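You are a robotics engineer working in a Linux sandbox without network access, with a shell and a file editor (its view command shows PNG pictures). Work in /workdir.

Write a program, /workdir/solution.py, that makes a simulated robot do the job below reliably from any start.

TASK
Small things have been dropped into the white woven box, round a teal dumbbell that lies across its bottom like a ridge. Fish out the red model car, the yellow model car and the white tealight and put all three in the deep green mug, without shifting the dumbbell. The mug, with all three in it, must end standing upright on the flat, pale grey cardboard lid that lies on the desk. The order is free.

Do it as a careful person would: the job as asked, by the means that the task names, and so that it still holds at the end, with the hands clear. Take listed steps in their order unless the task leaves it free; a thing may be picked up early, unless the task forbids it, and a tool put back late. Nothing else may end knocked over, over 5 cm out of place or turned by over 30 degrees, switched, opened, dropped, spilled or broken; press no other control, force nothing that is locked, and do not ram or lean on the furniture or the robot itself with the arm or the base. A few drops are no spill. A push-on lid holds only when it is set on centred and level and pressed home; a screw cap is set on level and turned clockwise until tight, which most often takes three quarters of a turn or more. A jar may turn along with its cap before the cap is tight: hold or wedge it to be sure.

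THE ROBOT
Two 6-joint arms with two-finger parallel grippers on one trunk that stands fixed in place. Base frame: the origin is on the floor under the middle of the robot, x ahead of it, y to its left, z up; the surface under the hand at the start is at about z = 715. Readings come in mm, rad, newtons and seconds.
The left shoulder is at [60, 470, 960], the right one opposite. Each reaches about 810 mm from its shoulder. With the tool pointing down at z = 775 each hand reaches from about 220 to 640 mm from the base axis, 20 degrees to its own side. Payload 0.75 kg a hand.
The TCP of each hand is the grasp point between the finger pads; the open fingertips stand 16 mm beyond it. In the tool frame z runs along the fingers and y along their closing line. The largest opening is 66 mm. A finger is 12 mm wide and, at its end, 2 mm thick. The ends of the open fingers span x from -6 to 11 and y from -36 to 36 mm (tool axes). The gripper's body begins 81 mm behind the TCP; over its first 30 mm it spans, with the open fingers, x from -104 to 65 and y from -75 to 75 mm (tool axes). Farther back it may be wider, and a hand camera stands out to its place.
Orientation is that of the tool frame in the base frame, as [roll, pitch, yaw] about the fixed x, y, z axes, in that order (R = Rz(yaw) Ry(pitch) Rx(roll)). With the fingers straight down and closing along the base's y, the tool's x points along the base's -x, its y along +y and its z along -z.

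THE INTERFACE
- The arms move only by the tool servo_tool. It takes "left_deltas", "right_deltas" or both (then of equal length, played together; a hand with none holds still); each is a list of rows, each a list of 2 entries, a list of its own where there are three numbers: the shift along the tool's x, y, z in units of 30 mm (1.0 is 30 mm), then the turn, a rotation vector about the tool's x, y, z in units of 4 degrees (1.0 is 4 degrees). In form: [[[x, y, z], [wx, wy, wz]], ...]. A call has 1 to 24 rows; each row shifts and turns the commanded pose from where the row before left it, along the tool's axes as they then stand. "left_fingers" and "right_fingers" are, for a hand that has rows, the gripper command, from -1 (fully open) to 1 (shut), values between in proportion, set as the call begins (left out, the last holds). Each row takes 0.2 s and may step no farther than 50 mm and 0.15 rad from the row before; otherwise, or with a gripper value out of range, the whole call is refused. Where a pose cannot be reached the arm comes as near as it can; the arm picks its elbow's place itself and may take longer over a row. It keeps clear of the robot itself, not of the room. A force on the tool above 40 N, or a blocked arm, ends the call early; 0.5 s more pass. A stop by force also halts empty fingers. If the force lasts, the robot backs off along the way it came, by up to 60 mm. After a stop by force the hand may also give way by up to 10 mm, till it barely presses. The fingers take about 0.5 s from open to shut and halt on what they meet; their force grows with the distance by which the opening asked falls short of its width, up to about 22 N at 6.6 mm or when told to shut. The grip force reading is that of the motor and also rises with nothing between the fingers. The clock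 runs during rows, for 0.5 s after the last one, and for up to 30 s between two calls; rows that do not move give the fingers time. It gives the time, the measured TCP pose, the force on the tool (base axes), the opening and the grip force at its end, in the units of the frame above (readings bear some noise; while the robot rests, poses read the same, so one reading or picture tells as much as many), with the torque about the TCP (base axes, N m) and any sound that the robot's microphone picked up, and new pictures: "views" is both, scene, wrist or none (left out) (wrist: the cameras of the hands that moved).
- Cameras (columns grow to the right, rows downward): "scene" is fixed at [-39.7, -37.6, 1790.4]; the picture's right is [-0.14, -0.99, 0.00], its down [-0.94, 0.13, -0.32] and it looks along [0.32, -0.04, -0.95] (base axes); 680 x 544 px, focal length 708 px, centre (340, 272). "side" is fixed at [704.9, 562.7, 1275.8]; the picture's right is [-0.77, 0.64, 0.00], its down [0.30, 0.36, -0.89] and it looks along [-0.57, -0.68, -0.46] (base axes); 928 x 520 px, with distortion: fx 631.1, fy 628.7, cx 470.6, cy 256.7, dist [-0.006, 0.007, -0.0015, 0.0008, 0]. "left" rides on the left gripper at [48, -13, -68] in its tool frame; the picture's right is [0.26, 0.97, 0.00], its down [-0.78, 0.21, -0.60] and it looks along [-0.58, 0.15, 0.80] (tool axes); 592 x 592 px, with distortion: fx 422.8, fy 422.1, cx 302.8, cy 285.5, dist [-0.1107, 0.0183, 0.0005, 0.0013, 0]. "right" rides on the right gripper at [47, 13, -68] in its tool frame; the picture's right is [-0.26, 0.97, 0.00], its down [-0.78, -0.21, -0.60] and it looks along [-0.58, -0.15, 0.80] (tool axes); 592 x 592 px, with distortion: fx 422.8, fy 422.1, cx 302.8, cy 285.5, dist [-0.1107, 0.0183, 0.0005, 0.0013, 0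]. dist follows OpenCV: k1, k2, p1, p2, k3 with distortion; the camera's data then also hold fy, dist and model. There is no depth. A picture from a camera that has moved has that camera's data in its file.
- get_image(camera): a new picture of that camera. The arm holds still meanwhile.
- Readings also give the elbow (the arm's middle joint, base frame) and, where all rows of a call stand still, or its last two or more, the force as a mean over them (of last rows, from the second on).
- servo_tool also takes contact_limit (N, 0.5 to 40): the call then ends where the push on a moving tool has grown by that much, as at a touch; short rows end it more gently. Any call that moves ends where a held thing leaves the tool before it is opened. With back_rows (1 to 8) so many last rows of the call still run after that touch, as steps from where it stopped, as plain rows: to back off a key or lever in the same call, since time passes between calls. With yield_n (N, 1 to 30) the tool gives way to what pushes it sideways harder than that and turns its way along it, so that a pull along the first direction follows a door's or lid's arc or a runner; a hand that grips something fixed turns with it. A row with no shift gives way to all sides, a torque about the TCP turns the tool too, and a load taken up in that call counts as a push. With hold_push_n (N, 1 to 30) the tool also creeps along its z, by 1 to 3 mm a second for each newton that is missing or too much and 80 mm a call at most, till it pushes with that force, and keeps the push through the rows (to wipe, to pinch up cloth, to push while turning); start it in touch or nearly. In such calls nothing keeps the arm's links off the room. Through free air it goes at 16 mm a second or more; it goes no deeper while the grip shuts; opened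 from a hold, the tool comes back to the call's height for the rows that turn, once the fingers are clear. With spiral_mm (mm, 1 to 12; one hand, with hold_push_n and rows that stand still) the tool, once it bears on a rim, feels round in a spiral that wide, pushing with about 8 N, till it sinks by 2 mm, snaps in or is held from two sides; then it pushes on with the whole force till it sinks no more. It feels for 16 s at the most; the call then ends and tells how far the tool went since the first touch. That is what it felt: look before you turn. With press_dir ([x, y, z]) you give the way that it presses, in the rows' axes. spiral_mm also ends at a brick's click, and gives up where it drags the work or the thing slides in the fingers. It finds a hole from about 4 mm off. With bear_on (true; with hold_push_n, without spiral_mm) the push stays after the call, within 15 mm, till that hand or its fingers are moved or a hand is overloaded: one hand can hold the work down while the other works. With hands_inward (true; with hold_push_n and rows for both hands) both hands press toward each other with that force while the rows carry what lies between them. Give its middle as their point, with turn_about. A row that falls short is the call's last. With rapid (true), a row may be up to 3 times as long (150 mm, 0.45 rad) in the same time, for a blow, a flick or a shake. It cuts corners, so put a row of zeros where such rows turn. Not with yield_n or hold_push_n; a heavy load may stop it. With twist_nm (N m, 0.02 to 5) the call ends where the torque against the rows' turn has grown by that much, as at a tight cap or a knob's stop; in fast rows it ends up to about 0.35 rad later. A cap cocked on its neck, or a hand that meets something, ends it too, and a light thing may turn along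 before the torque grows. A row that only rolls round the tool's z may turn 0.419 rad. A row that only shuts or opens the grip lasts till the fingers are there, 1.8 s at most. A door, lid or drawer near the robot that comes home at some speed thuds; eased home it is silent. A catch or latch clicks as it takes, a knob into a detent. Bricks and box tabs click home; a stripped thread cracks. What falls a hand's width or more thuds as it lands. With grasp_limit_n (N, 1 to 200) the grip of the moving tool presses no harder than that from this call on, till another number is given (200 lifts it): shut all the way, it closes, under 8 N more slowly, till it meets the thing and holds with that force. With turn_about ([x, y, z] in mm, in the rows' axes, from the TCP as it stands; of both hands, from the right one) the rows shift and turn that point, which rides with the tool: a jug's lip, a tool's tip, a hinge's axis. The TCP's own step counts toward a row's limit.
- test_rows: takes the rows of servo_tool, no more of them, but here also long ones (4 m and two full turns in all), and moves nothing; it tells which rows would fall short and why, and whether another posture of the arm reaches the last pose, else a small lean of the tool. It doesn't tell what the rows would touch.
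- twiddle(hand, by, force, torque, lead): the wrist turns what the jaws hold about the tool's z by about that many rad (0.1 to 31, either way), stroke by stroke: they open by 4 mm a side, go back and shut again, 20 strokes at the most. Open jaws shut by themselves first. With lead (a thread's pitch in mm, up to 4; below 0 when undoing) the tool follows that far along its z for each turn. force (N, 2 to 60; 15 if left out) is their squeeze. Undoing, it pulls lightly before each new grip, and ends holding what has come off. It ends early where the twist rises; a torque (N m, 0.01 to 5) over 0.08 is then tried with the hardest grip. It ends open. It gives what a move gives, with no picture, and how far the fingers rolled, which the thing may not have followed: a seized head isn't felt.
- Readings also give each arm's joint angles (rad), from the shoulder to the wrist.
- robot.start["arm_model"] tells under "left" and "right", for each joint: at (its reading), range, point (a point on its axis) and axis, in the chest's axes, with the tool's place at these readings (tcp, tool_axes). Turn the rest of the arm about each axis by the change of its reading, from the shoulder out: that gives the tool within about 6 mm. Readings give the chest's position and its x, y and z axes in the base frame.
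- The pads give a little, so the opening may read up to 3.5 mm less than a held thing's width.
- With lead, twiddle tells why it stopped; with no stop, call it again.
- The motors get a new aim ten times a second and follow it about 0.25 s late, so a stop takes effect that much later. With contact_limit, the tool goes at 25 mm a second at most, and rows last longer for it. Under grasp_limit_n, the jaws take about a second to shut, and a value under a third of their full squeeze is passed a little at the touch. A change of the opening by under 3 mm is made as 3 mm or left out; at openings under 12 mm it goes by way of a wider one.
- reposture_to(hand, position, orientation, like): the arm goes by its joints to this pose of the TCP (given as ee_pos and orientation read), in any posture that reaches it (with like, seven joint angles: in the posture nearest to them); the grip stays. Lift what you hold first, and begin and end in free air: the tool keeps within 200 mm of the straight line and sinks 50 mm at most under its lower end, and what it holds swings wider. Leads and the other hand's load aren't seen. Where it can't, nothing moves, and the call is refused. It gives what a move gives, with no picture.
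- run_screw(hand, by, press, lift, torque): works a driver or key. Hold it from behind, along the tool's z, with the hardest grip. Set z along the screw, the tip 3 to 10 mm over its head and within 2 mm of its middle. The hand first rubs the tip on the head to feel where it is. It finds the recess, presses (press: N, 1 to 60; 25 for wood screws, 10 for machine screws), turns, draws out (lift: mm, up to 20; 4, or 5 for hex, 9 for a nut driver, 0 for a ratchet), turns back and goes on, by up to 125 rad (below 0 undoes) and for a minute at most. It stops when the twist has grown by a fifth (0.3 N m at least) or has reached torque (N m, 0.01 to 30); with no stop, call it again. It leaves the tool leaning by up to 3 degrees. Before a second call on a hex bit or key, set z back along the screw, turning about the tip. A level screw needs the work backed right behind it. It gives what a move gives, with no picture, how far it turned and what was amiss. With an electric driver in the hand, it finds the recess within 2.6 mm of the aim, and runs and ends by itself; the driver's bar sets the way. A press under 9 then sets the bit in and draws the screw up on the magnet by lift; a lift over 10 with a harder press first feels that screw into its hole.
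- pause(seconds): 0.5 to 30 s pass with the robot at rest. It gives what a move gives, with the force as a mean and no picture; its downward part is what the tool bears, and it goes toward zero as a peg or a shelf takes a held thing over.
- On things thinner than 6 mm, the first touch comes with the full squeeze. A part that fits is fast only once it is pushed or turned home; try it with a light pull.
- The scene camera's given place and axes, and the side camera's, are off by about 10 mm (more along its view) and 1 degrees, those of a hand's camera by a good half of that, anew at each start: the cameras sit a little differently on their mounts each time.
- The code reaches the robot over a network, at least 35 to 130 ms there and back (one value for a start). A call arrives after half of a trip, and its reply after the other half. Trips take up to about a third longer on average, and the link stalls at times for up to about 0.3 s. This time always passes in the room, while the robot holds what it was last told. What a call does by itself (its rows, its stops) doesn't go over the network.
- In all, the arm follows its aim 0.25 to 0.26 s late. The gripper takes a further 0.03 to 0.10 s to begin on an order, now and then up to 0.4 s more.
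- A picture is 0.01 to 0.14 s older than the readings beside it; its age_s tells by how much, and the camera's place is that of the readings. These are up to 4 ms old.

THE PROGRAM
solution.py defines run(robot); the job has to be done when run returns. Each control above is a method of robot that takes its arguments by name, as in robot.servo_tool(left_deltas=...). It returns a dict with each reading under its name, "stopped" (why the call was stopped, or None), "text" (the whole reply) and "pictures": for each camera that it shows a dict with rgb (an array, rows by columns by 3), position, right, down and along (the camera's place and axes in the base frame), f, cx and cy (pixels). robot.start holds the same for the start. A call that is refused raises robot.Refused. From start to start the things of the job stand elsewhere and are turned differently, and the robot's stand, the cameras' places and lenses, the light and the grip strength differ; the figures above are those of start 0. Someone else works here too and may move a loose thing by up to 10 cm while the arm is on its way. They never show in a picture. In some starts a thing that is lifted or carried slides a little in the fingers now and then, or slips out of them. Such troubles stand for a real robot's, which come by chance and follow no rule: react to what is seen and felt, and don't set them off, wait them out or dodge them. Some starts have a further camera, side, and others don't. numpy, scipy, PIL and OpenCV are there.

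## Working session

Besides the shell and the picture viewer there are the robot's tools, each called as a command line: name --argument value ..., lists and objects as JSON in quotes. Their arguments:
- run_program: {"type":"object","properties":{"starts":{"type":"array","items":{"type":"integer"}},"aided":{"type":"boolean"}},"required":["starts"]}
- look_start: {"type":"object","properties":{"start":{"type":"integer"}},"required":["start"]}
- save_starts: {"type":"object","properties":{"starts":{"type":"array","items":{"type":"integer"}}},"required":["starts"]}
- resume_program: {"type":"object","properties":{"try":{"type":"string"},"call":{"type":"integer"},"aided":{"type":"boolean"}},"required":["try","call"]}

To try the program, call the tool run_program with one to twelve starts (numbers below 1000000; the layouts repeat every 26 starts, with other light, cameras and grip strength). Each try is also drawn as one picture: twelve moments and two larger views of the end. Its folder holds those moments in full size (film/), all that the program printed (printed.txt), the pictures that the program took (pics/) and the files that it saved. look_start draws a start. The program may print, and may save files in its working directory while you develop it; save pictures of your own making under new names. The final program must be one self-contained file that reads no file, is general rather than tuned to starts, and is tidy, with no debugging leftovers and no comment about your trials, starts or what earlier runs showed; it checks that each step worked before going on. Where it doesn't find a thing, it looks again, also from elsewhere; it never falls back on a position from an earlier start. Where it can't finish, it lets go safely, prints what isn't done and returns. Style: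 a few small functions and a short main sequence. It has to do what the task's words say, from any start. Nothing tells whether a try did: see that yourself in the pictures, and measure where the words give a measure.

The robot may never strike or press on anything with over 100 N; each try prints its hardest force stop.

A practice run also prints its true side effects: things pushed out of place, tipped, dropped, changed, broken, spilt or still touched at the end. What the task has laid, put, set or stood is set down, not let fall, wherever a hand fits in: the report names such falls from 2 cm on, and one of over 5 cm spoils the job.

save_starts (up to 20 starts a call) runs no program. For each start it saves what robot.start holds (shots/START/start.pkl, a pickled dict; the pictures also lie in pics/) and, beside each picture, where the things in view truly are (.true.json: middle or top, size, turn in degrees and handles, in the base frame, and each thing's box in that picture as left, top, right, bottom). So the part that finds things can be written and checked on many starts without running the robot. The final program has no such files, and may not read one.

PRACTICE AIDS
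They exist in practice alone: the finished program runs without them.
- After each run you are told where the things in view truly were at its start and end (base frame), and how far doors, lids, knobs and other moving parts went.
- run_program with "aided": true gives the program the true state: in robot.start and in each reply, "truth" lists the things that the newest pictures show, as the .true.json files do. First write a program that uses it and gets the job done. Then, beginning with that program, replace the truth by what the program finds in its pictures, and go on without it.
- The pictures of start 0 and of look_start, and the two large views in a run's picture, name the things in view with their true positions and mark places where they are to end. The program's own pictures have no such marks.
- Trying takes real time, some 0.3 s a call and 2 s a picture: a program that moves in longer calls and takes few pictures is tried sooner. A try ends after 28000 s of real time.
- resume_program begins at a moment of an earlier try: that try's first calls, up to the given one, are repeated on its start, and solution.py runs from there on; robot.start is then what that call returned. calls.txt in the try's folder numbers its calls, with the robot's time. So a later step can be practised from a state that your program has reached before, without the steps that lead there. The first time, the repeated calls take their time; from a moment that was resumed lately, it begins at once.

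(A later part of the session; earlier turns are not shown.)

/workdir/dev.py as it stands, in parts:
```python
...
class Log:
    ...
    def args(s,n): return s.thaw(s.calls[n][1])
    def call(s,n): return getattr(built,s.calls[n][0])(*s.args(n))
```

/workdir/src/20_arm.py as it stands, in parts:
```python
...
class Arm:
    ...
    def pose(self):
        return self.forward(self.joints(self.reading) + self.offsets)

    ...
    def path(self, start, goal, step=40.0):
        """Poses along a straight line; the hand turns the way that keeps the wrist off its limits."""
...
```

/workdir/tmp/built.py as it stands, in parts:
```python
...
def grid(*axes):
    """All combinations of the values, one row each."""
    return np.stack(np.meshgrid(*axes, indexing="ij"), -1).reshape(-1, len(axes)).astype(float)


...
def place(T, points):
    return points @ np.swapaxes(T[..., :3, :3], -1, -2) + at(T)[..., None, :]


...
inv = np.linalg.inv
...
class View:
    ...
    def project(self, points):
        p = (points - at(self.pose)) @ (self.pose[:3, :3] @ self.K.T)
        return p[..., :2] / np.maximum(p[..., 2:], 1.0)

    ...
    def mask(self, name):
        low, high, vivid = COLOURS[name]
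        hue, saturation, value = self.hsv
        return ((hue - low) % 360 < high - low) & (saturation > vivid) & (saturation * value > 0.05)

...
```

```bash
cd /workdir && cat src/55_outline.py src/60_plan.py
```

```text
# ---------------------------------------------------------------- finding pale things by their edges

def edge_loop(loop, face):
    """A level loop of edges: their middles, their directions, and the normals of the two faces that meet there."""
    along = np.roll(loop, -1, 0) - loop
    middle, along = loop + along / 2, along / norm(along)[:, None]
    return np.stack([middle, along, np.cross(along, UP), np.broadcast_to(face * UP, loop.shape)])


def flank(radius, z):
    """Likewise the upright edges between the facets of a round wall, which count double."""
    facets = ring(1, 0, 16)
    middle = (facets + np.roll(facets, 1, 0)) * radius / 1.96 + z * UP
    return np.stack([middle, np.broadcast_to(2 * UP, middle.shape), facets, np.roll(facets, 1, 0)])


OUTLINES = {
    "tealight": np.concatenate([edge_loop(ring(18.6, 7.5), 1), edge_loop(ring(18.6, -7.5), -1)] + [flank(19, z) for z in (-4.5, 0, 4.5)], 1),
    "mug": np.concatenate([edge_loop(ring(39, -1.5), 1), edge_loop(ring(36.5, 0), 1), edge_loop(ring(34, -1.5), 1)], 1),
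    "lid": np.concatenate([edge_loop(rectangle(86, 101, 0), 1), edge_loop(rectangle(86, 101, -13), -1)], 1),
}


def outline_score(views, room, name, poses, blur):
    """How well the edges in the views follow the thing's outline at each pose: from about 0 by chance up to 1."""
    middle, along, side, face = OUTLINES[name]
    rounded = (side * face).sum(1) > 0.5
    total, count = np.zeros(len(poses)), np.zeros(len(poses))
    for view in views:
        size = view.rgb.shape[1::-1]
        k = np.flatnonzero((abs(view.project(at(poses)) / size - 0.5) < 0.6).all(1))
        if name == "tealight":
            k = k[view.shows(room, at(poses[k]) + 9 * UP)]
        if len(k):
            scale = view.scale(at(poses[k]))
            field = cv2.GaussianBlur(view.edges, (0, 0), max(0.5, blur * np.median(scale)))
            pixels = view.project(place(poses[k], middle))
            du, dv = np.moveaxis(view.project(place(poses[k], middle + along)) - pixels, -1, 0)
            eye = np.einsum("nji,nj->ni", poses[k, :3, :3], at(view.pose) - at(poses[k]))
            first, second = (eye @ normal.T > (middle * normal).sum(1) for normal in (side, face))
            weight = np.where(rounded, first ^ second, first | second) * view.sample(view.clear, pixels) * np.hypot(du, dv) / scale[:, None]
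            cos, sin = np.moveaxis(view.sample(field, pixels), -1, 0)
            fit = (cos * (dv * dv - du * du) - sin * 2 * du * dv) / (du * du + dv * dv + 1e-9)
            if name == "tealight":              # its faces are blank and it has no colour
                inner, outer = (view.project(place(poses[k], middle * (part, part, 1))) for part in (0.55, 0.85))
                fit -= 0.7 * view.sample(norm(field), inner) * (eye @ (face.T * ~rounded) > 0.5 * norm(eye)[:, None]) + view.sample(view.coloured, outer)
            total[k], count[k] = total[k] + (weight * fit).sum(1), count[k] + weight.sum(1)
    return total / (count + 8 * len(views))


def find_outline(views, room, name, poses, step, yaw_step=0.0, z_share=0.5):
    """Starts from poses that lie a step apart and closes in on the best. Returns it with its score."""
    for keep in (60, 20, 6, 3, 1, 1):
        score = np.concatenate([outline_score(views, room, name, part, 0.4 * step) for part in np.array_split(poses, len(poses) // 4000 + 1)])
        best = poses[np.argsort(-score)[:keep]]
        step, yaw_step = step * 0.55, yaw_step * 0.55
        moves = np.unique(grid(*[(-1, 0, 1)] * 4) * (step, step, step * z_share, yaw_step), axis=0)
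        poses = (shift(at(best)[:, None] + moves[:, :3]) @ turn("z", moves[:, 3]) @ shift(-at(best))[:, None] @ best[:, None]).reshape(-1, 4, 4)
    return best[0], score.max()


def spread_round(spot, radius, step):
    """Places on the desk round a spot."""
    offsets = np.arange(-radius, radius + 0.1, step)
    points = vec(*spot[:2]) + grid(offsets, offsets, (0,))
    return points[(norm((points - spot)[:, :2]) <= radius) & (points[:, 0] > 190) & (points[:, 0] < 680)]


def find_tealight(views, room, name, spot, radius):
    """Looks for it lying flat, then for it standing on its edge, wherever enough of the views show the ground."""
    points = spread_round(spot, radius, 3)
    points = points + vec(z=ground(room, points))
    points = points[gap(room, points + 9 * UP) > 12]
    points = points[sum(view.shows(room, points + 17 * UP) for view in views) >= min(3, len(views))]
    on_edge = shift(19 * UP) @ turn("z", np.arange(0, 180, 20)) @ turn("x", 90)
    for rests, yaw_step, least in ((shift(8.5 * UP)[None], 0, 0.3), (on_edge, 20, 0.35)) * (len(points) > 0):
        pose, score = find_outline(views, room, name, (shift(points)[:, None] @ rests).reshape(-1, 4, 4), 3, yaw_step)
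        if score > least:
            return pose


def find_mug(views, room, name, spot, radius):
    """Its pose is the middle of the rim, with x toward the handle."""
    points = spread_round(spot, radius, 3)
    pose, score = find_outline(views, room, name, shift(points + vec(z=ground(room, points) + 95)), 3)
    poses = pose @ turn("z", np.arange(0, 360, 4))
    handles = place(poses, vec((48, 56, 64, 69, 70), 0, (-17, -17, -22, -32, -45)))
    green, shown = 0, 3
    for view in views:
        visible = view.shows({**room, name: pose @ turn("z", 180)}, handles)
        green, shown = green + (view.sample(view.mask(name), view.project(handles)) & visible).sum(1), shown + visible.sum(1)
    if score > 0.4:
        return poses[np.argmax(green / shown + np.roll(green / shown, 1) + np.roll(green / shown, -1))]


def find_lid(views, room, name, spot, radius):
    """Its pose is the middle of its top."""
    points = spread_round(spot, radius, 8) + (DESK + 13) * UP
    poses = shift(points[~in_box(room, points)])[:, None] @ turn("z", np.arange(0, 180, 6))
    pose, score = find_outline(views, room, name, poses.reshape(-1, 4, 4), 8, 6, 0.2)
    if score > 0.35:
        return pose


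FINDERS = {"red car": find_car, "yellow car": find_car, "tealight": find_tealight, "mug": find_mug, "lid": find_lid}


def recheck(view, room, name):
    """A closer measure of a thing from one view; None if it is no longer about where it was."""
    pose = room[name]
    if name in SOLIDS:
        seen = silhouettes([view], room, name, at(pose))
        found, score = fit_solid(seen, name, [pose], (8, 8, 1.5, 0.5, 0.5, 8)) if seen else (pose, 0)
    else:
        offsets = np.arange(-12, 13, 2) if name == "tealight" else np.arange(-40, 41, 2)
        found, score = find_outline([view], room, name, shift(grid(offsets, offsets, (0,))) @ pose, 2)
    if score > (0.45 if name in SOLIDS else 0.25) and norm(at(found) - at(pose)) < 10:
        return found


def find_in_mug(views, room, name):
    """The pose of a thing that the views show in the mug, where a car can only lie aslant."""
    rim = at(room["mug"])
    if name == "tealight":
        return find_tealight(views, room, name, rim, 24)
    inside = [in_mug(room, view.lift(np.argwhere(view.mask(name))[:, ::-1], rim[2])).sum() / view.scale(rim) ** 2 for view in views]
    seen = silhouettes(views, room, name, rim - 35 * UP)
    if seen and max(inside) > 60:
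        starts = shift(rim - vec(z=(20, 40, 60)))[:, None, None] @ turn("z", np.arange(0, 360, 30))[:, None] @ turn("y", (25, 55))
        return fit_solid(seen, name, starts.reshape(-1, 4, 4), (2.5, 2.5, 25, 15, 15, 40))[0]


def in_hand(view, room, name, held):
    """The thing's pose in the tool's axes, now that it may have slid or swung between the fingers."""
    tool = view.pose @ inv(view.arm.mount)
    seen = silhouettes([view], room, name, at(tool @ held)) if name in SOLIDS else []
    if not seen:
        return held
    swings = shift(at(held)) @ turn("y", np.arange(0, 180, 20)) @ shift(-at(held)) @ held
    starts = tool @ (shift(grid((-15, 0, 15), (0,), (0, 15)))[:, None] @ swings).reshape(-1, 4, 4)
    found, score = fit_solid(seen, name, starts, (15, 1, 15, 2, 25, 2), tool)
    return inv(tool) @ found if score > 0.4 else held


# ---------------------------------------------------------------- planning

LOOSE = ("tealight", "red car", "yellow car")
AWKWARD = 20.0                                  # plans that cost more than this come too near to something
RANDOM = np.random.default_rng(1)
FINGER = finger((0, 6, 13, 22, 33, 46, 62, 80))
BODY = np.concatenate([grid((-26, 29), np.linspace(-76, 76, 11), (-80,)), grid((-8, 10), (-76, 76), (-80,)), grid((-26, 29), (-76, 76), (-95, -110)),
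                       grid((-106, -88, -70, -52), (-26, 0, 26), (-91,)), grid((-106,), (-26, 26), (-110, -130)), ring(36, -135, 8), ring(36, -170, 8)])
HULLS = {"tealight": np.concatenate([ring(19, -8.5, 12), ring(19, 8.5, 12)])}
HULLS["red car"] = HULLS["yellow car"] = np.concatenate(
    [grid((-30, 30), (-13, 13), (-5, 5)), grid((-18, 18), (-11, 11), (-15, 15)), grid((-24, 24), (-15.5, 15.5), (-6, 6))])


def optimise(cost, low, high, count=2500):
    """Random search that closes in on the cheapest of the parameter rows. Returns it with its cost."""
    low, high = np.array(low, float), np.array(high, float)
    x = RANDOM.uniform(low, high, (count, len(low)))
    for k in range(7):
        costs = np.concatenate([cost(part) for part in np.array_split(x, len(x) // 600 + 1)])
        best = x[np.argsort(costs)[:24 >> k // 2]]
        x = np.clip(RANDOM.normal(RANDOM.choice(best, 500), (high - low) * 0.12 * 0.6 ** k), low, high)
        x[:len(best)] = best
    return best[0], costs.min()


def crowding(distance, comfort):
    """A cost of 1 at the comfortable distance that grows steeply below it, to 30 at a touch."""
    t = 3.4 * (1 - distance / comfort)
    return np.exp(np.minimum(t, 3.4)) * (1 + np.maximum(t - 3.4, 0))


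def hand_points(arm, poses, opening):
    """Points on the fingers, and points on the gripper's body and its cameras."""
    fingers = np.concatenate([FINGER * (1, side, 1) + vec(y=side * np.asarray(opening)[..., None] / 2) for side in (-1, 1)], -2)
    camera = grid((46, 68), (-12, 12), (-65, -80)) + (0, arm.mount[1, 3], 0)
    return place(poses, fingers), place(poses, np.concatenate([BODY, camera]))


def descent_cost(arm, room, name, poses, opening):
    """How near a hand that comes straight down to the thing gets to all else, and to the arm's limits."""
    fingers, body = hand_points(arm, poses, opening)
    within, others = in_box(room, at(room[name])), [other for other in LOOSE if other != name]
    swept = np.concatenate([fingers, fingers[:, ::3] + 20 * UP], 1)
    near = [np.minimum(gap(room, points, ["dumbbell", "mug"]), wall_gap(room, points, within)).min(1) for points in (swept, body)]
    return (crowding(near[0], 8) + crowding(near[1], 11) + crowding(gap(room, swept, others).min(1), 4)
            + strain(arm, poses, lifted(poses)) + abs(arm.joints(poses)[:, 5]) / 200)


def strain(arm, *poses):
    """The cost of poses near or beyond the arm's limits."""
    return crowding(np.min([arm.spare(pose) for pose in poses], 0) + 1, 4)


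def slope(v):
    return np.degrees(np.arcsin(np.clip(abs(v[..., 2]), 0, 1)))


def aimed(arm, target, turned, distance):
    """The pose with this turn from which the camera sees the target over the fingertips."""
    sight = (turned @ arm.mount @ shift(vec(0, -0.3, 0.95) * np.asarray(distance)[..., None]))
    return lifted(shift(target - at(sight)) @ turned)


def plan_look(arm, room, target, radius, earlier=()):
    """A steep view of what lies round the target, from another side than the earlier views."""
    def poses(x):
        return aimed(arm, target, downward(*x[:, :3].T), x[:, 3])

    def cost(x):
        P = poses(x)
        eyes = at(P @ arm.mount)
        way = (eyes - target) / norm(eyes - target)[:, None]
        hidden = ~in_sight(room, target + ring(radius, 0, 5), eyes[:, None])
        alike = sum(np.exp(-(norm(way - (at(v.pose) - target) / norm(at(v.pose) - target)) / 0.3) ** 2) for v in earlier)
        return (strain(arm, P) + 4 * hidden.mean(1) + ((90 - slope(way)) / 30) ** 2 + 4 * alike + ((norm(eyes - target) - 220 - radius) / 120) ** 2
                + norm(arm.joints(P) - arm.joints(arm.pose)) / 150 + 2 * (norm(x[:, 1:3]) / 32) ** 8)

    return poses(optimise(cost, (-180, -32, -32, 200), (180, 32, 32, 480), 800)[0][None])[0]


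def plan_grasp(arm, room, name):
    """The pose and opening with which the fingers come straight down round the thing, clear of all else."""
    thing = room[name]

    def poses(x):
        return shift(at(thing)) @ downward(*x[:, :3].T) @ shift(-vec(2.7, x[:, 3], 16.5 - x[:, 4]))

    def cost(x):
        P = poses(x)
        fingers, _ = hand_points(arm, P, x[:, 5])
        closing, across = P[:, :3, 1] @ thing[:3, :3], P[:, :3, 0] @ thing[:3, :3]
        if name == "tealight":
            askew, pitch = np.minimum(slope(closing), 90 - slope(closing)), ((90 - slope(P[:, :3, 2])) / 18) ** 2
        else:
            askew = np.degrees(np.arccos(np.minimum(abs(closing[:, 1:]).max(1), 1)))
            pitch = ((np.degrees(np.arccos(np.minimum(abs(across[:, 0]), 1))) - 21) / 10) ** 2
        tips = (fingers[..., 2] - ground(room, fingers)).min(1)
        return (descent_cost(arm, room, name, P, x[:, 5]) + crowding(gap(room, fingers, [name]).min(1), 4) + crowding(tips + 1.5, 1.5)
                + 0.9 * np.maximum(8 - x[:, 4], 0) + (askew / 9) ** 2 + (x[:, 3] / 5) ** 2 + pitch + (norm(x[:, 1:3]) / 40) ** 8)

    x, least = optimise(cost, (-180, -42, -42, -7, 1, 30), (180, 42, 42, 7, 14, 62), 5000)
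    return poses(x[None])[0], x[5], least


def way_out(room, name):
    """The way from a thing to the place near it that has most room."""
    centre = at(room[name])
    spots = spread_round(centre, 70, 5) + centre[2] * UP
    spots = spots[in_box(room, spots) == in_box(room, centre)]
    free = np.minimum(gap(room, spots, [other for other in SHAPES if other != name]), 70)
    return spots[np.argmax(free - 0.15 * abs(spots[:, 0] - room["box"][0, 3]))] - centre


def plan_rake(arm, room, name):
    """The pose in which the shut fingertips rest on the thing, and the way along which they draw it.
    They press a little behind its middle, or else it would tip over."""
    way = way_out(room, name)
    spot = vec(*(at(room[name]) - 3 * way / max(norm(way), 1))[:2], place(room[name], HULLS[name])[:, 2].max())

    def poses(x):
        turned = downward(*x[:, :3].T)
        tips = place(turned, grid((-2.8, 8.2), (-2, 2), (16.5,)))
        bearing_share = np.exp(-2 * tips[..., 2:])
        return shift(spot + vec(*x[:, 3:].T) - (tips * bearing_share).sum(1) / bearing_share.sum(1)) @ turned

    def cost(x):
        first, middle, last = (descent_cost(arm, room, name, shift(part * way) @ poses(x), 0) for part in (0, 0.5, 1))
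        return first + (middle + last) / 2 + (norm(x[:, 1:3]) / 32) ** 4 + (norm(x[:, 3:]) / 2.5) ** 2

    x, least = optimise(cost, (-180, -45, -45, -6, -6), (180, 45, 45, 6, 6))
    return poses(x[None])[0], way, least


def uphill(T):
    """The level direction toward the higher end of a car."""
    return headings(bearing(T[..., :3, 0] * T[..., 2:3, 0]))


def plan_release(arm, room, name, held, opening):
    """The pose in which the thing, held at `held` in the tool's axes, fits down into the mug and may be let go.
    A car goes in end first, and slanting the same way as a car that is there, so that the two nest."""
    rim, inside = at(room["mug"]), [other for other in LOOSE if other in room and in_mug(room, at(room[other]))]

    def poses(x):
        turned = downward(*x[:, :3].T)
        return shift(rim + x[:, 3:] - at(turned @ held)) @ turned

    def cost(x):
        P = poses(x)
        thing, (fingers, body) = P @ held, hand_points(arm, P, opening)
        hull = place(thing, HULLS[name]) - rim
        radius, low = norm(hull[..., :2]), hull[..., 2].min(1)
        if name == "tealight":
            posture = (90 - slope(thing[:, :3, 2])) / 22
        else:
            posture = np.maximum(65 - slope(thing[:, :3, 0]), 0) / 12
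        nesting = sum(norm(uphill(thing) - uphill(room[other])) ** 2 for other in inside if "tealight" not in (name, other))
        return (crowding(34 - (radius - 0.35 * np.maximum(hull[..., 2], 0)).max(1), 6) + (norm(x[:, 3:5]) / 8) ** 2
                + crowding(gap(room, fingers, ["mug"]).min(1), 6) + crowding(gap(room, body, ["mug"]).min(1), 14)
                + crowding(wall_gap(room, np.concatenate([fingers, body], 1), False).min(1), 18)
                + crowding(gap(room, np.concatenate([fingers, hull + rim], 1), inside).min(1) + 3, 6)
                + (np.maximum(low + 25, 0) / 12) ** 2 + (np.maximum(-25 - low, 0) / 3) ** 2 + np.minimum(posture, 3) ** 2 + 2.5 * nesting
                + strain(arm, P, lifted(P)) + (norm(x[:, 1:3]) / 46) ** 8 + norm(arm.joints(P) - arm.joints(arm.pose)) / 200)

    x, least = optimise(cost, (-180, -52, -52, -10, -10, -12), (180, 52, 52, 10, 10, 45))
    return poses(x[None])[0], least


def plan_pinch(arm, room, goal, tried):
    """The pose that takes the mug's wall from above, away from its handle, its contents and the places tried before."""
    def poses(x):
        side = np.where(x[:, 1] > 0, 90, -90)
        return room["mug"] @ turn("z", x[:, 0]) @ shift(vec(36.5 + x[:, 3], 0, 2 - 12 * np.cos(np.radians(x[:, 2])))) @ downward(side) @ turn("y", x[:, 2]) @ shift(vec(-2.7))

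    def cost(x):
        P = poses(x)
        there = shift(goal - at(room["mug"])) @ P
        fingers, body = hand_points(arm, P, 28)
        hand = np.concatenate([fingers, body], 1)
        return (crowding(gap(room, fingers, ["mug"]).min(1), 6) + crowding(wall_gap(room, hand, False).min(1), 20)
                + crowding(gap(room, fingers, LOOSE).min(1) + 3, 7) + ((abs(x[:, 0]) - 110) / 50) ** 4 + (x[:, 2] / 15) ** 2
                + sum(8 * np.exp(-(norm(at(P) - at(room["mug"] @ T)) / 25) ** 2) for T in tried) + strain(arm, P, lifted(P), there, lifted(there))
                + abs(arm.joints(P)[:, 5]) / 200)

    return poses(optimise(cost, (-180, -1, -25, 0), (180, 1, 25, 5), 1000)[0][None])[0]
```

```bash
cd /workdir && cat dev_tail.py tmp/sabotage.py rep.py tr.sh tmp/sub.py dev.py
```

```text
# ======== dev tail
import pickle, time, traceback
np.set_printoptions(precision=1, suppress=True, linewidth=250)
_T = dict(depth=0, views=[], truth={}, now=0.0, calls=[])
def _say(*a): print('%5.0f' % _T['now'], ' ' * _T['depth'], *a, file=open('trace.txt', 'a'))
def _d(v):
    if isinstance(v, View): return 'v%s' % getattr(v, 'n', '?')
    if isinstance(v, Arm): return v.side[0].upper()
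    if isinstance(v, np.ndarray) and v.shape == (4, 4):
        z = v[:3, 2]
        if z[2] < -0.6: return '<%s y%.0f l%.0f,%.0f>' % (at(v), bearing(-v[:3, 0]), *np.degrees(np.arctan2(-z[:2], -z[2])))
        return '<%s y%.0f t%.0f sx%.0f>' % (at(v), bearing(v[:3, 0]), np.degrees(np.arccos(np.clip(z[2], -1, 1))), slope(v[:3, 0]))
    if isinstance(v, np.ndarray): return str(v) if v.size < 7 else 'arr%d' % len(v)
    if isinstance(v, (float, np.floating)): return '%.2f' % v
    if isinstance(v, (list, tuple)): return '(' + ' '.join(_d(x) for x in v[:4]) + ('..' if len(v) > 4 else '') + ')'
    if isinstance(v, dict) or v.__class__.__name__ in ('Spy',): return ''
    return str(v)
def _truth(name):
    key = {'red car': 'model car', 'yellow car': 'model car', 'lid': 'box lid'}.get(name, name); o = []
    for t in _T['truth'].get(key, []):
        c = np.array(t['centre'])
        if key == 'mug': c = c + [-19 * np.cos(np.radians(t['yaw'])), -19 * np.sin(np.radians(t['yaw'])), 48]
        o.append('%s y%.0f t%.0f' % (c, t['yaw'], t['tilt']))
    return 'TRUE ' + ' ; '.join(o) if o else ''
def _freeze(v):
    if isinstance(v, View): return ('view', v.n)
    if isinstance(v, Arm): return ('arm', v.side, v.reading)
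    if isinstance(v, dict): return {k: _freeze(x) for k, x in v.items()}
    if isinstance(v, (list, tuple)): return [_freeze(x) for x in v]
    return v if isinstance(v, (np.ndarray, str, int, float, type(None))) else None
def _wrap(fn, enter=False, keep=False, short=False):
    f = globals()[fn]
    def g(*a, **k):
        name = next((x for x in a if isinstance(x, str)), 'mug' if 'mug' in fn or fn == 'set_down' else '')
        tag = ''
        if keep: _T['calls'].append((fn, _freeze(a))); tag = '#%d' % (len(_T['calls']) - 1)
        if enter: _say('>', fn + tag, *[_d(x) for x in a])
        _T['depth'] += 1; t = time.process_time()
        try: r = f(*a, **k)
        finally: _T['depth'] -= 1
        if short: _say(fn, _d(r))
        else: _say('<' if enter else '', fn + tag, *([] if enter else [_d(x) for x in a]), '->', _d(r), '%.0fs' % (time.process_time() - t), _truth(name) if not fn.startswith('plan') else '')
        return r
    globals()[fn] = g
    for n, x in FINDERS.items():
        if x is f: FINDERS[n] = g
for _f in ('survey', 'locate', 'pick', 'drop_in', 'fetch', 'carry_mug', 'set_down', 'stand_on_lid', 'rake', 'bring_mug_near', 'search'):
    if _f in globals(): _wrap(_f, True)
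for _f in ('find_car', 'find_tealight', 'find_mug', 'find_lid', 'recheck', 'in_hand', 'find_in_mug', 'plan_grasp', 'plan_release', 'plan_pinch', 'plan_rake', 'find_box', 'calibrate'):
    if _f in globals(): _wrap(_f, keep=True)
for _f in ('fit_solid', 'find_outline', 'glimpse_dumbbell'): _wrap(_f, short=True)
_init, _reach, _grip, _move = View.__init__, Arm.reach, Arm.grip, Arm.move
def _vinit(s, picture, arm=None):
    _init(s, picture, arm); s.n = len(_T['views']); s.truth = dict(_T['truth'])
    s.rec = dict({k: x for k, x in s.__dict__.items() if k in ('K', 'pose', 'side', 'joints', 'opening', 'n', 'truth')}, rgb=cv2.imencode('.png', s.rgb)[1]); _T['views'].append(s.rec)
    if arm: _T.setdefault('arms', {})[arm.side] = arm
_cal = calibrate
def calibrate(arms, views):
    r = _cal(arms, views)
    for v in views: v.rec['pose'] = v.pose
    return r
def _vreach(s, goal, *a, **k):
    n = _T.get('n', 0); r = _reach(s, goal, *a, **k)
    _say('  reach', _d(goal), r, 'err', at(s.pose) - at(goal), 'lag', at(s.sent) - at(s.reading), 'n', _T['n'] - n, 'w', s.opening); return r
def _vgrip(s, w):
    _grip(s, w); _say('  grip %.0f' % w, '->', s.opening, 'at', at(s.pose), 'lag', at(s.sent) - at(s.reading))
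_drag = Arm.drag
def _vdrag(s, touch, way):
    play = s.play
    def p(rows, **k):
        r = play(rows, **k)
        if k: _say('  pressed', at(s.pose) - at(touch), s.reply[s.side + '_wrist_force'])
        return r
    s.play = p; _drag(s, touch, way); del s.play
Arm.drag = _vdrag
def _vmove(s, goal, *a):
    w = s.ways.copy(); p = s.pose; r = _move(s, goal, *a)
    _T.setdefault('moves', []).append((_T['now'], s.side, p, goal, s.pose, w, s.ways.copy(), s.joints(s.sent) - s.joints(s.reading), s.joints(s.pose) - s.joints(goal))); return r
View.__init__, Arm.reach, Arm.grip, Arm.move = _vinit, _vreach, _vgrip, _vmove
class Spy:
    def __init__(s, robot): s.robot, s.start = robot, robot.start
    def __getattr__(s, n):
        f = getattr(s.robot, n)
        if not callable(f) or isinstance(f, type): return f
        def g(**k):
            r = f(**k); _T['now'] = r.get('time_s', _T['now']); _T['n'] = _T.get('n', 0) + 1
            if r.get('stopped'): _say('!! STOP', r['stopped'][:120], 'call', _T['n'])
            if r.get('truth'):
                new = {}
                for t in r['truth']: new.setdefault(t['name'], []).append(t)
                _T['truth'] = new
                for t in r['truth']:
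                    n, c = t['name'], np.array(t['centre'], float)
                    if 'wheels' in n: continue
                    old = _T.setdefault('last', {}).setdefault(n, [])
                    k = int(np.argmin([norm(c - o) for o in old])) if old else None
                    if k is None or (len(old) < len(new[n]) and norm(c - old[k]) > 40): old.append(c)
                    elif norm(c - old[k]) > 4:
                        if len(old) > 1 and len(new[n]) > 1: k = int(np.argmax([min(norm(o - np.array(u['centre'])) for u in new[n]) for o in old]))
                        if c[2] < 800 and old[k][2] < 800 and not (_T.get('carry') and n in ('mug', 'model car', 'tealight') and c[1] < _T['carry']): _say('** MOVED', n, old[k], c, 'yaw', t['yaw'], 'tilt', t['tilt'])
                        old[k] = c
            return r
        return g
_sol = stand_on_lid
def stand_on_lid(arms, room):
    _T['carry'] = room['box'][1, 3] - 160; _sol(arms, room)
_run = run
def run(robot):
    try: _run(Spy(robot))
    except Exception: _say(traceback.format_exc()); print(traceback.format_exc()[-400:])
    V = _T['views']; arms = {h: (a.offsets, a.mount) for h, a in _T['arms'].items()}
    import resource; _say('peak MB', resource.getrusage(0).ru_maxrss // 1024)
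    st = {k: v for k, v in robot.start.items() if k != 'text'}
    st['pictures'] = {k: {a: b for a, b in p.items() if a != 'rgb'} for k, p in st['pictures'].items()}
    pickle.dump(dict(views=V, arms=arms, start=st, calls=_T['calls'], moves=_T.get('moves')), open('log.pkl', 'wb'))

_fill, _way = fill_mug, way_out
def fill_mug(arms, room, todo):
    global way_out
    rng = np.random.default_rng(int(abs(arms[0].robot.start['left_ee_pos'][0]) * 10))
    for name in LOOSE:
        for attempt in range(2):
            if name not in room: locate(arms, room, name)
            x, y, _ = local(room['box'], at(room[name])); side = np.sign(x) if name != 'yellow car' else rng.choice([-1, 1])
            lim = (87, 116, 56) if name == 'tealight' else (90, 104, 68)
            gx = side * rng.choice([lim[0], lim[0], 75, 62, 8]); gy = np.sign(y) * rng.choice([lim[1], lim[1], lim[2], 85])
            if abs(gx) < 10 and name != 'yellow car': gx = -side * 2 if name == 'tealight' else side * 62
            goal = place(room['box'], vec(gx, gy)[None])[0]; w = (goal - at(room[name])) * (1, 1, 0)
            way_out = lambda room, name: w
            cost, arm, plan = easiest(plan_rake, arms[:1] * 2, room, name); way_out = _way
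            _say('SABOTAGE', name, gx, gy, cost); before = at(room[name]).copy()
            if cost < 30:
                rake(arm, room, name, *plan); relocate(arms, room, name)
                if norm(at(room[name]) - goal) < 20: break
    _say('SABOTAGE done')
    _fill(arms, room, todo)
import sys,glob,re,numpy as np
for d in sorted(glob.glob('/workdir/runs/%03d_start*'%int(sys.argv[1])),key=lambda d:int(d.split('start')[1])):
    try: T=open(d+'/trace.txt').read().splitlines()
    except Exception: print(d,'no trace'); continue
    n=lambda k:sum(k in l for l in T)
    print('==',d.split('/')[-1],'t',T[-1].split()[0],T[-1].split()[-1],'MB picks',n('> pick'),'drop',n('> drop_in'),'rake',n('> rake'),'carry',n('> carry_mug'),'search',n('> search'),'reachF',sum('reach <' in l and 'False' in l for l in T),'recheckNone',sum('recheck' in l and '-> None' in l for l in T),open(d+'/printed.txt').read().strip()[-200:])
    for l in T:
        if 'STOP' in l or 'Traceback' in l or ('calibrate' in l and 'False' in l) or 'MOVED woven' in l or 'MOVED dumbbell [3' in l or 'MOVED dumbbell [4' in l or 'MOVED box' in l: print('   ',re.sub(' +',' ',l)[:110])
#!/bin/bash
# tr.sh run start from to [more]
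f=/workdir/runs/$(printf %03d $1)_start$2/trace.txt
ex="fit_solid\|find_outline\|< search\|< locate\|> locate\|> search\|grip [1-9]\|> fetch\|< fetch\|plan_[a-z]*#[0-9]* R"
[ -z "$5" ] && ex="$ex\|reach <.* True"
grep -v "$ex" $f | awk -v a=$3 -v b=$4 '$1>=a && $1<=b' | sed -e 's/  */ /g' -e 's/\. / /g' -e 's/\.\]/]/g' -e 's/ t0 sx0//g' -e 's/\[ /[/g' | cut -c1-${W:-165}
def sub(p,a,b):
    p='/workdir/src/'+p if not p.startswith('/') else p
    s=open(p).read(); assert s.count(a)==1,(p,a,s.count(a)); open(p,'w').write(s.replace(a,b))
def between(p,a,b,new):
    p='/workdir/src/'+p if not p.startswith('/') else p
    s=open(p).read(); i=s.index(a); j=s.index(b,i) if b else len(s); open(p,'w').write(s[:i]+new+s[j:])
import pickle,glob,types,sys,time,json
src=''.join(open(f).read() for f in sorted(glob.glob('/workdir/src/[0-9]*.py')))
open('/workdir/tmp/built.py','w').write(src); sys.path.insert(0,'/workdir/tmp')
from built import *
import built
from mont import mont,lab
np.set_printoptions(precision=1,suppress=True,linewidth=220)
S8=(0,2,4,8,11,15,17,20)
def mkview(d):
    v=View.__new__(View); v.__dict__.update(d); v.rgb=cv2.imdecode(d["rgb"],1); v.arm=None; return v
def load8(s,run='008'):
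    L=pickle.load(open(f'/workdir/runs/{run}_start{s}/log.pkl','rb'))
    rb=types.SimpleNamespace(start=L['start']); arms={h:Arm(rb,h) for h in('left','right')}
    V=[mkview(d) for d in L['views']]
    return arms,V,L['start']
def true(s,name):
    from truth import things
    return [t for t in things(s%26) if t['name']==name]
def cal8(s):
    arms,V,st=load8(s); C,P=pickle.load(open('/workdir/tmp/cal8.pkl','rb'))[s]
    for h,a in arms.items(): a.offsets,a.mount=C[h]
    for v in V:
        if v.tag!='scene': v.arm=a=arms[v.side]; v.pose=a.forward(v.joints+a.offsets)@a.mount
    return arms,V,P
def crop(v,X,r=45,n=220):
    X=np.array(X,float); c=v.project(X); d=(X-at(v.pose))@v.pose[:3,2]; k=n/2/(r*v.K[0,0]/d)
    return cv2.warpAffine(v.rgb,np.array([[k,0,n/2-k*c[0]],[0,k,n/2-k*c[1]]]),(n,n),flags=cv2.INTER_CUBIC),lambda P:(v.project(P)-c)*k+n/2

class Log:
    def __init__(s, run, start):
        L=pickle.load(open(f'/workdir/runs/{run:03d}_start{start}/log.pkl','rb')); s.L=L
        st=L['start']; rb=types.SimpleNamespace(start=st); s.arms={h:Arm(rb,h) for h in('left','right')}
        for h,(o,m) in L['arms'].items(): s.arms[h].offsets,s.arms[h].mount=o,m
        s.V=[]
        for d in L['views']:
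            v=mkview(d); v.arm=s.arms[d['side']] if 'side' in d else None; s.V.append(v)
        s.calls=L['calls']
    def thaw(s,v):
        if isinstance(v,tuple) and v and v[0]=='view': return s.V[v[1]]
        if isinstance(v,tuple) and v and v[0]=='arm':
            a=s.arms[v[1]]; a.reply={v[1]+'_ee_pos':at(v[2]),v[1]+'_orientation':Rotation.from_matrix(v[2][:3,:3]).as_euler('xyz'),v[1]+'_gripper_width':27.}; return a
        if isinstance(v,dict): return {k:s.thaw(x) for k,x in v.items()}
        if isinstance(v,list): return [s.thaw(x) for x in v]
        return v
    def args(s,n): return s.thaw(s.calls[n][1])
    def call(s,n): return getattr(built,s.calls[n][0])(*s.args(n))
```

```bash
cd /workdir && grep -n "in_hand\|plan_release\|> drop_in\|< drop_in\|recheck.*mug" runs/014_start59/trace.txt | sed -e 's/  */ /g' | cut -c1-230 | tail -42
```

```text
127: 263 > drop_in L tealight <[ 2.4 0. 15.8] y50 l11,12>
128: 263 in_hand#28 v36 tealight <[ 2.4 0. 15.8] y50 l11,12> -> <[ 2.4 0. 15.8] y50 l11,12> 0s TRUE [433. 41. 889.] y-89 t1
129: 263 plan_release#29 L tealight <[ 2.4 0. 15.8] y50 l11,12> 45.00 -> (<[ 373.2 -153.5 833. ] y-56 l-32,38> 7.89) 0s 
131: 269 in_hand#30 v37 tealight <[ 2.4 0. 15.8] y50 l11,12> -> <[ 2.4 0. 15.8] y50 l11,12> 0s TRUE [ 356. -124. 864.] y176 t36
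133: 269 recheck#31 v37 mug -> <[ 375.7 -156.5 809.1] y36 t0 sx0> 0s TRUE [ 381.2 -158. 810. ] y39 t0
137: 277 in_hand#32 v38 tealight <[ 2.4 0. 15.8] y50 l11,12> -> <[ 2.4 0. 15.8] y50 l11,12> 0s TRUE [ 384. -159. 818.] y177 t36
139: 277 recheck#33 v38 mug -> <[ 374.6 -157.2 809.4] y36 t0 sx0> 0s TRUE [ 381.2 -158. 810. ] y39 t0
141: 279 < drop_in -> True 1s TRUE [ 375. -157. 730.] y176 t0
251: 438 > drop_in L red car <[2.7 0. 4.9] y2 l-12,-0>
253: 438 in_hand#61 v54 red car <[2.7 0. 4.9] y2 l-12,-0> -> <[ 3.9 -0.3 4.7] y1 l-11,-0> 0s TRUE [310. 201. 738.] y-90 t0 ; [380. 30. 907.] y-90 t1
254: 438 plan_release#62 L red car <[ 3.9 -0.3 4.7] y1 l-11,-0> 37 -> (<[ 375.9 -158.9 831. ] y-62 l-33,41> 4.37) 0s 
257: 448 in_hand#63 v55 red car <[ 3.9 -0.3 4.7] y1 l-11,-0> -> <[ 3.8 -0.5 4.7] y1 l-12,-0> 0s TRUE [310. 201. 738.] y-90 t0 ; [ 349. -117. 869.] y113 t59
259: 448 recheck#64 v55 mug -> <[ 378.2 -158.1 809.2] y36 t0 sx0> 0s TRUE [ 381.2 -158. 810. ] y39 t0
264: 456 in_hand#65 v56 red car <[ 3.9 -0.3 4.7] y1 l-11,-0> -> <[ 2.2 -0.2 4.7] y1 l-9,-0> 0s TRUE [310. 201. 738.] y-90 t0 ; [ 379. -156. 829.] y113 t59
266: 456 recheck#66 v56 mug -> <[ 374.8 -157.4 809.4] y36 t0 sx0> 0s TRUE [ 381.2 -158. 810. ] y39 t0
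268: 458 < drop_in -> True 1s TRUE [310. 201. 738.] y-90 t0 ; [ 382. -156. 750.] y-141 t180
389: 646 > drop_in L yellow car <[4.4 0. 8.2] y179 l-17,-1>
391: 646 in_hand#98 v86 yellow car <[4.4 0. 8.2] y179 l-17,-1> -> <[ 4.3 -0.3 8.7] y179 l-16,-1> 0s TRUE [374. 185. 904.] y-90 t0 ; [ 382. -156. 750.] y-141 t180
392: 646 plan_release#99 L yellow car <[ 4.3 -0.3 8.7] y179 l-16,-1> 37 -> (<[ 376.7 -151.9 836.6] y-44 l-33,38> 8.86) 0s 
395: 652 in_hand#100 v87 yellow car <[ 4.3 -0.3 8.7] y179 l-16,-1> -> <[ 5.2 -0.5 4.2] y179 l-7,-1> 0s TRUE [ 351. -118. 878.] y-40 t64 ; [ 382. -156. 750.] y-141 t180
397: 652 in_hand#101 v88 yellow car <[ 4.3 -0.3 8.7] y179 l-16,-1> -> <[ 5.1 -0.5 4.5] y179 l-8,-1> 0s TRUE [ 351. -118. 878.] y-40 t64 ; [ 382. -156. 750.] y-141 t180
398: 652 plan_release#102 L yellow car <[ 5.1 -0.5 4.5] y179 l-8,-1> 37 -> (<[ 378.1 -161.2 833.7] y-57 l-37,41> 10.79) 0s 
402: 657 in_hand#103 v89 yellow car <[ 5.1 -0.5 4.5] y179 l-8,-1> -> <[ 27.2 -1.2 -12.6] y-173 t79 sx79> 0s TRUE [ 352. -123. 868.] y-64 t69 ; [ 382. -156. 750.] y-141 t180
404: 657 in_hand#104 v90 yellow car <[ 5.1 -0.5 4.5] y179 l-8,-1> -> <[ 27.1 -1.2 -12.5] y-173 t79 sx79> 0s TRUE [ 352. -123. 868.] y-64 t69 ; [ 382. -156. 750.] y-141 t180
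405: 657 plan_release#105 L yellow car <[ 27.1 -1.2 -12.5] y-173 t79 sx79> 37 -> (<[ 386.2 -174.2 840.6] y-72 l-28,49> 13.28) 0s 
409: 663 in_hand#106 v91 yellow car <[ 27.1 -1.2 -12.5] y-173 t79 sx79> -> <[ 16.8 -2. -19.6] y-179 t27 sx27> 0s TRUE [ 371. -127. 871.] y-79 t72 ; [ 382. -156. 750.] y-141 t180
411: 663 in_hand#107 v92 yellow car <[ 27.1 -1.2 -12.5] y-173 t79 sx79> -> <[ 16.8 -2. -19.7] y-179 t27 sx27> 0s TRUE [ 371. -127. 870.] y-80 t72 ; [ 382. -156. 750.] y-141 t180
412: 663 plan_release#108 L yellow car <[ 16.8 -2. -19.7] y-179 t27 sx27> 37 -> (<[ 372.8 -182.4 834.1] y15 t124 sx34> 24.66) 0s 
413: 663 < drop_in -> False 3s TRUE [ 371. -127. 870.] y-80 t72 ; [ 382. -156. 750.] y-141 t180
442: 708 recheck#112 v97 mug -> <[ 378.4 -162.2 808.8] y36 t0 sx0> 0s TRUE [ 381.2 -158. 810. ] y39 t0
496: 762 > drop_in L yellow car <[ 3. 0. 13.2] y180 l-17,0>
498: 762 in_hand#117 v101 yellow car <[ 3. 0. 13.2] y180 l-17,0> -> <[ 3.5 -0.3 15.3] y180 l-17,0> 0s TRUE [376. 188. 902.] y-91 t1 ; [ 343. -135. 750.] y-141 t180
499: 762 plan_release#118 L yellow car <[ 3.5 -0.3 15.3] y180 l-17,0> 37 -> (<[ 336.5 -138.6 835.8] y-57 l-36,28> 2.71) 0s 
502: 768 in_hand#119 v102 yellow car <[ 3.5 -0.3 15.3] y180 l-17,0> -> <[ 3.6 -0.4 14.8] y180 l-16,0> 0s TRUE [ 311. -116. 876.] y-65 t61 ; [ 343. -135. 750.] y-141 t180
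504: 768 recheck#120 v102 mug -> <[ 334.2 -135.3 811.4] y40 t0 sx0> 0s TRUE [ 343.2 -137. 810. ] y39 t0
509: 774 in_hand#121 v103 yellow car <[ 3.5 -0.3 15.3] y180 l-17,0> -> <[ 8.7 -0.6 4. ] y180 l7,-0> 0s TRUE [ 341. -135. 824.] y-65 t60 ; [ 343. -135. 750.] y-141 t180
511: 776 < drop_in -> True 1s TRUE [ 343. -135. 783.] y-50 t18 ; [ 343. -135. 750.] y-141 t179
542: 826 recheck#129 v112 mug -> <[ 339. -141.5 812.2] y40 t0 sx0> 0s TRUE [ 343.2 -137. 810. ] y39 t0
```

```bash
cd /workdir && cat mont.py && cat > tmp/t30.py <<'E'
import sys; sys.path.insert(0,'/workdir')
from dev import *
L=Log(14,59)
ims=[]
for n in (98,100,103,106,119,121):
    v,room,name,held=L.args(n)
    f=L.call(n)
    im=v.rgb.copy(); m=v.mask(name); 
    e=cv2.Canny(m.astype(np.uint8)*255,50,100)>0; im[e]=(0,0,255)
    tool=v.pose@inv(v.arm.mount)
    for T,c in((held,(0,255,0)),(f,(255,0,255))):
        p=v.project(place(tool@T,grid((-30,30),(-13.5,13.5),(-4.5,4.5))))
        cv2.polylines(im,[cv2.convexHull(p.astype(np.int32))],True,c,1)
    ims.append(im[150:,:])
cv2.imwrite('/workdir/tmp/o.png',np.vstack([np.hstack(ims[:3]),np.hstack(ims[3:])])[...,::-1])
E
python tmp/t30.py
```

```text
import pickle,sys,cv2,numpy as np
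def load(i): return pickle.load(open(f'shots/{i}/start.pkl','rb'))
def mont(ims,cols,name,scale=1):
    h=max(i.shape[0] for i in ims); w=max(i.shape[1] for i in ims)
    rows=(len(ims)+cols-1)//cols
    M=np.zeros((rows*h,cols*w,3),np.uint8)
    for k,im in enumerate(ims):
        M[k//cols*h:k//cols*h+im.shape[0],k%cols*w:k%cols*w+im.shape[1]]=im
    if scale!=1: M=cv2.resize(M,None,fx=scale,fy=scale,interpolation=cv2.INTER_AREA if scale<1 else cv2.INTER_CUBIC)
    cv2.imwrite(name,M[...,::-1])
def lab(im,t):
    im=np.ascontiguousarray(im).copy(); cv2.putText(im,str(t),(5,25),0,0.8,(255,0,255),2); return im
if __name__=='__main__':
    for g in range(3):
        ims=[lab(load(i)['pictures']['scene']['rgb'],i) for i in range(g*9,min(26,g*9+9))]
        mont(ims,3,f'tmp/scenes{g}.png')
```

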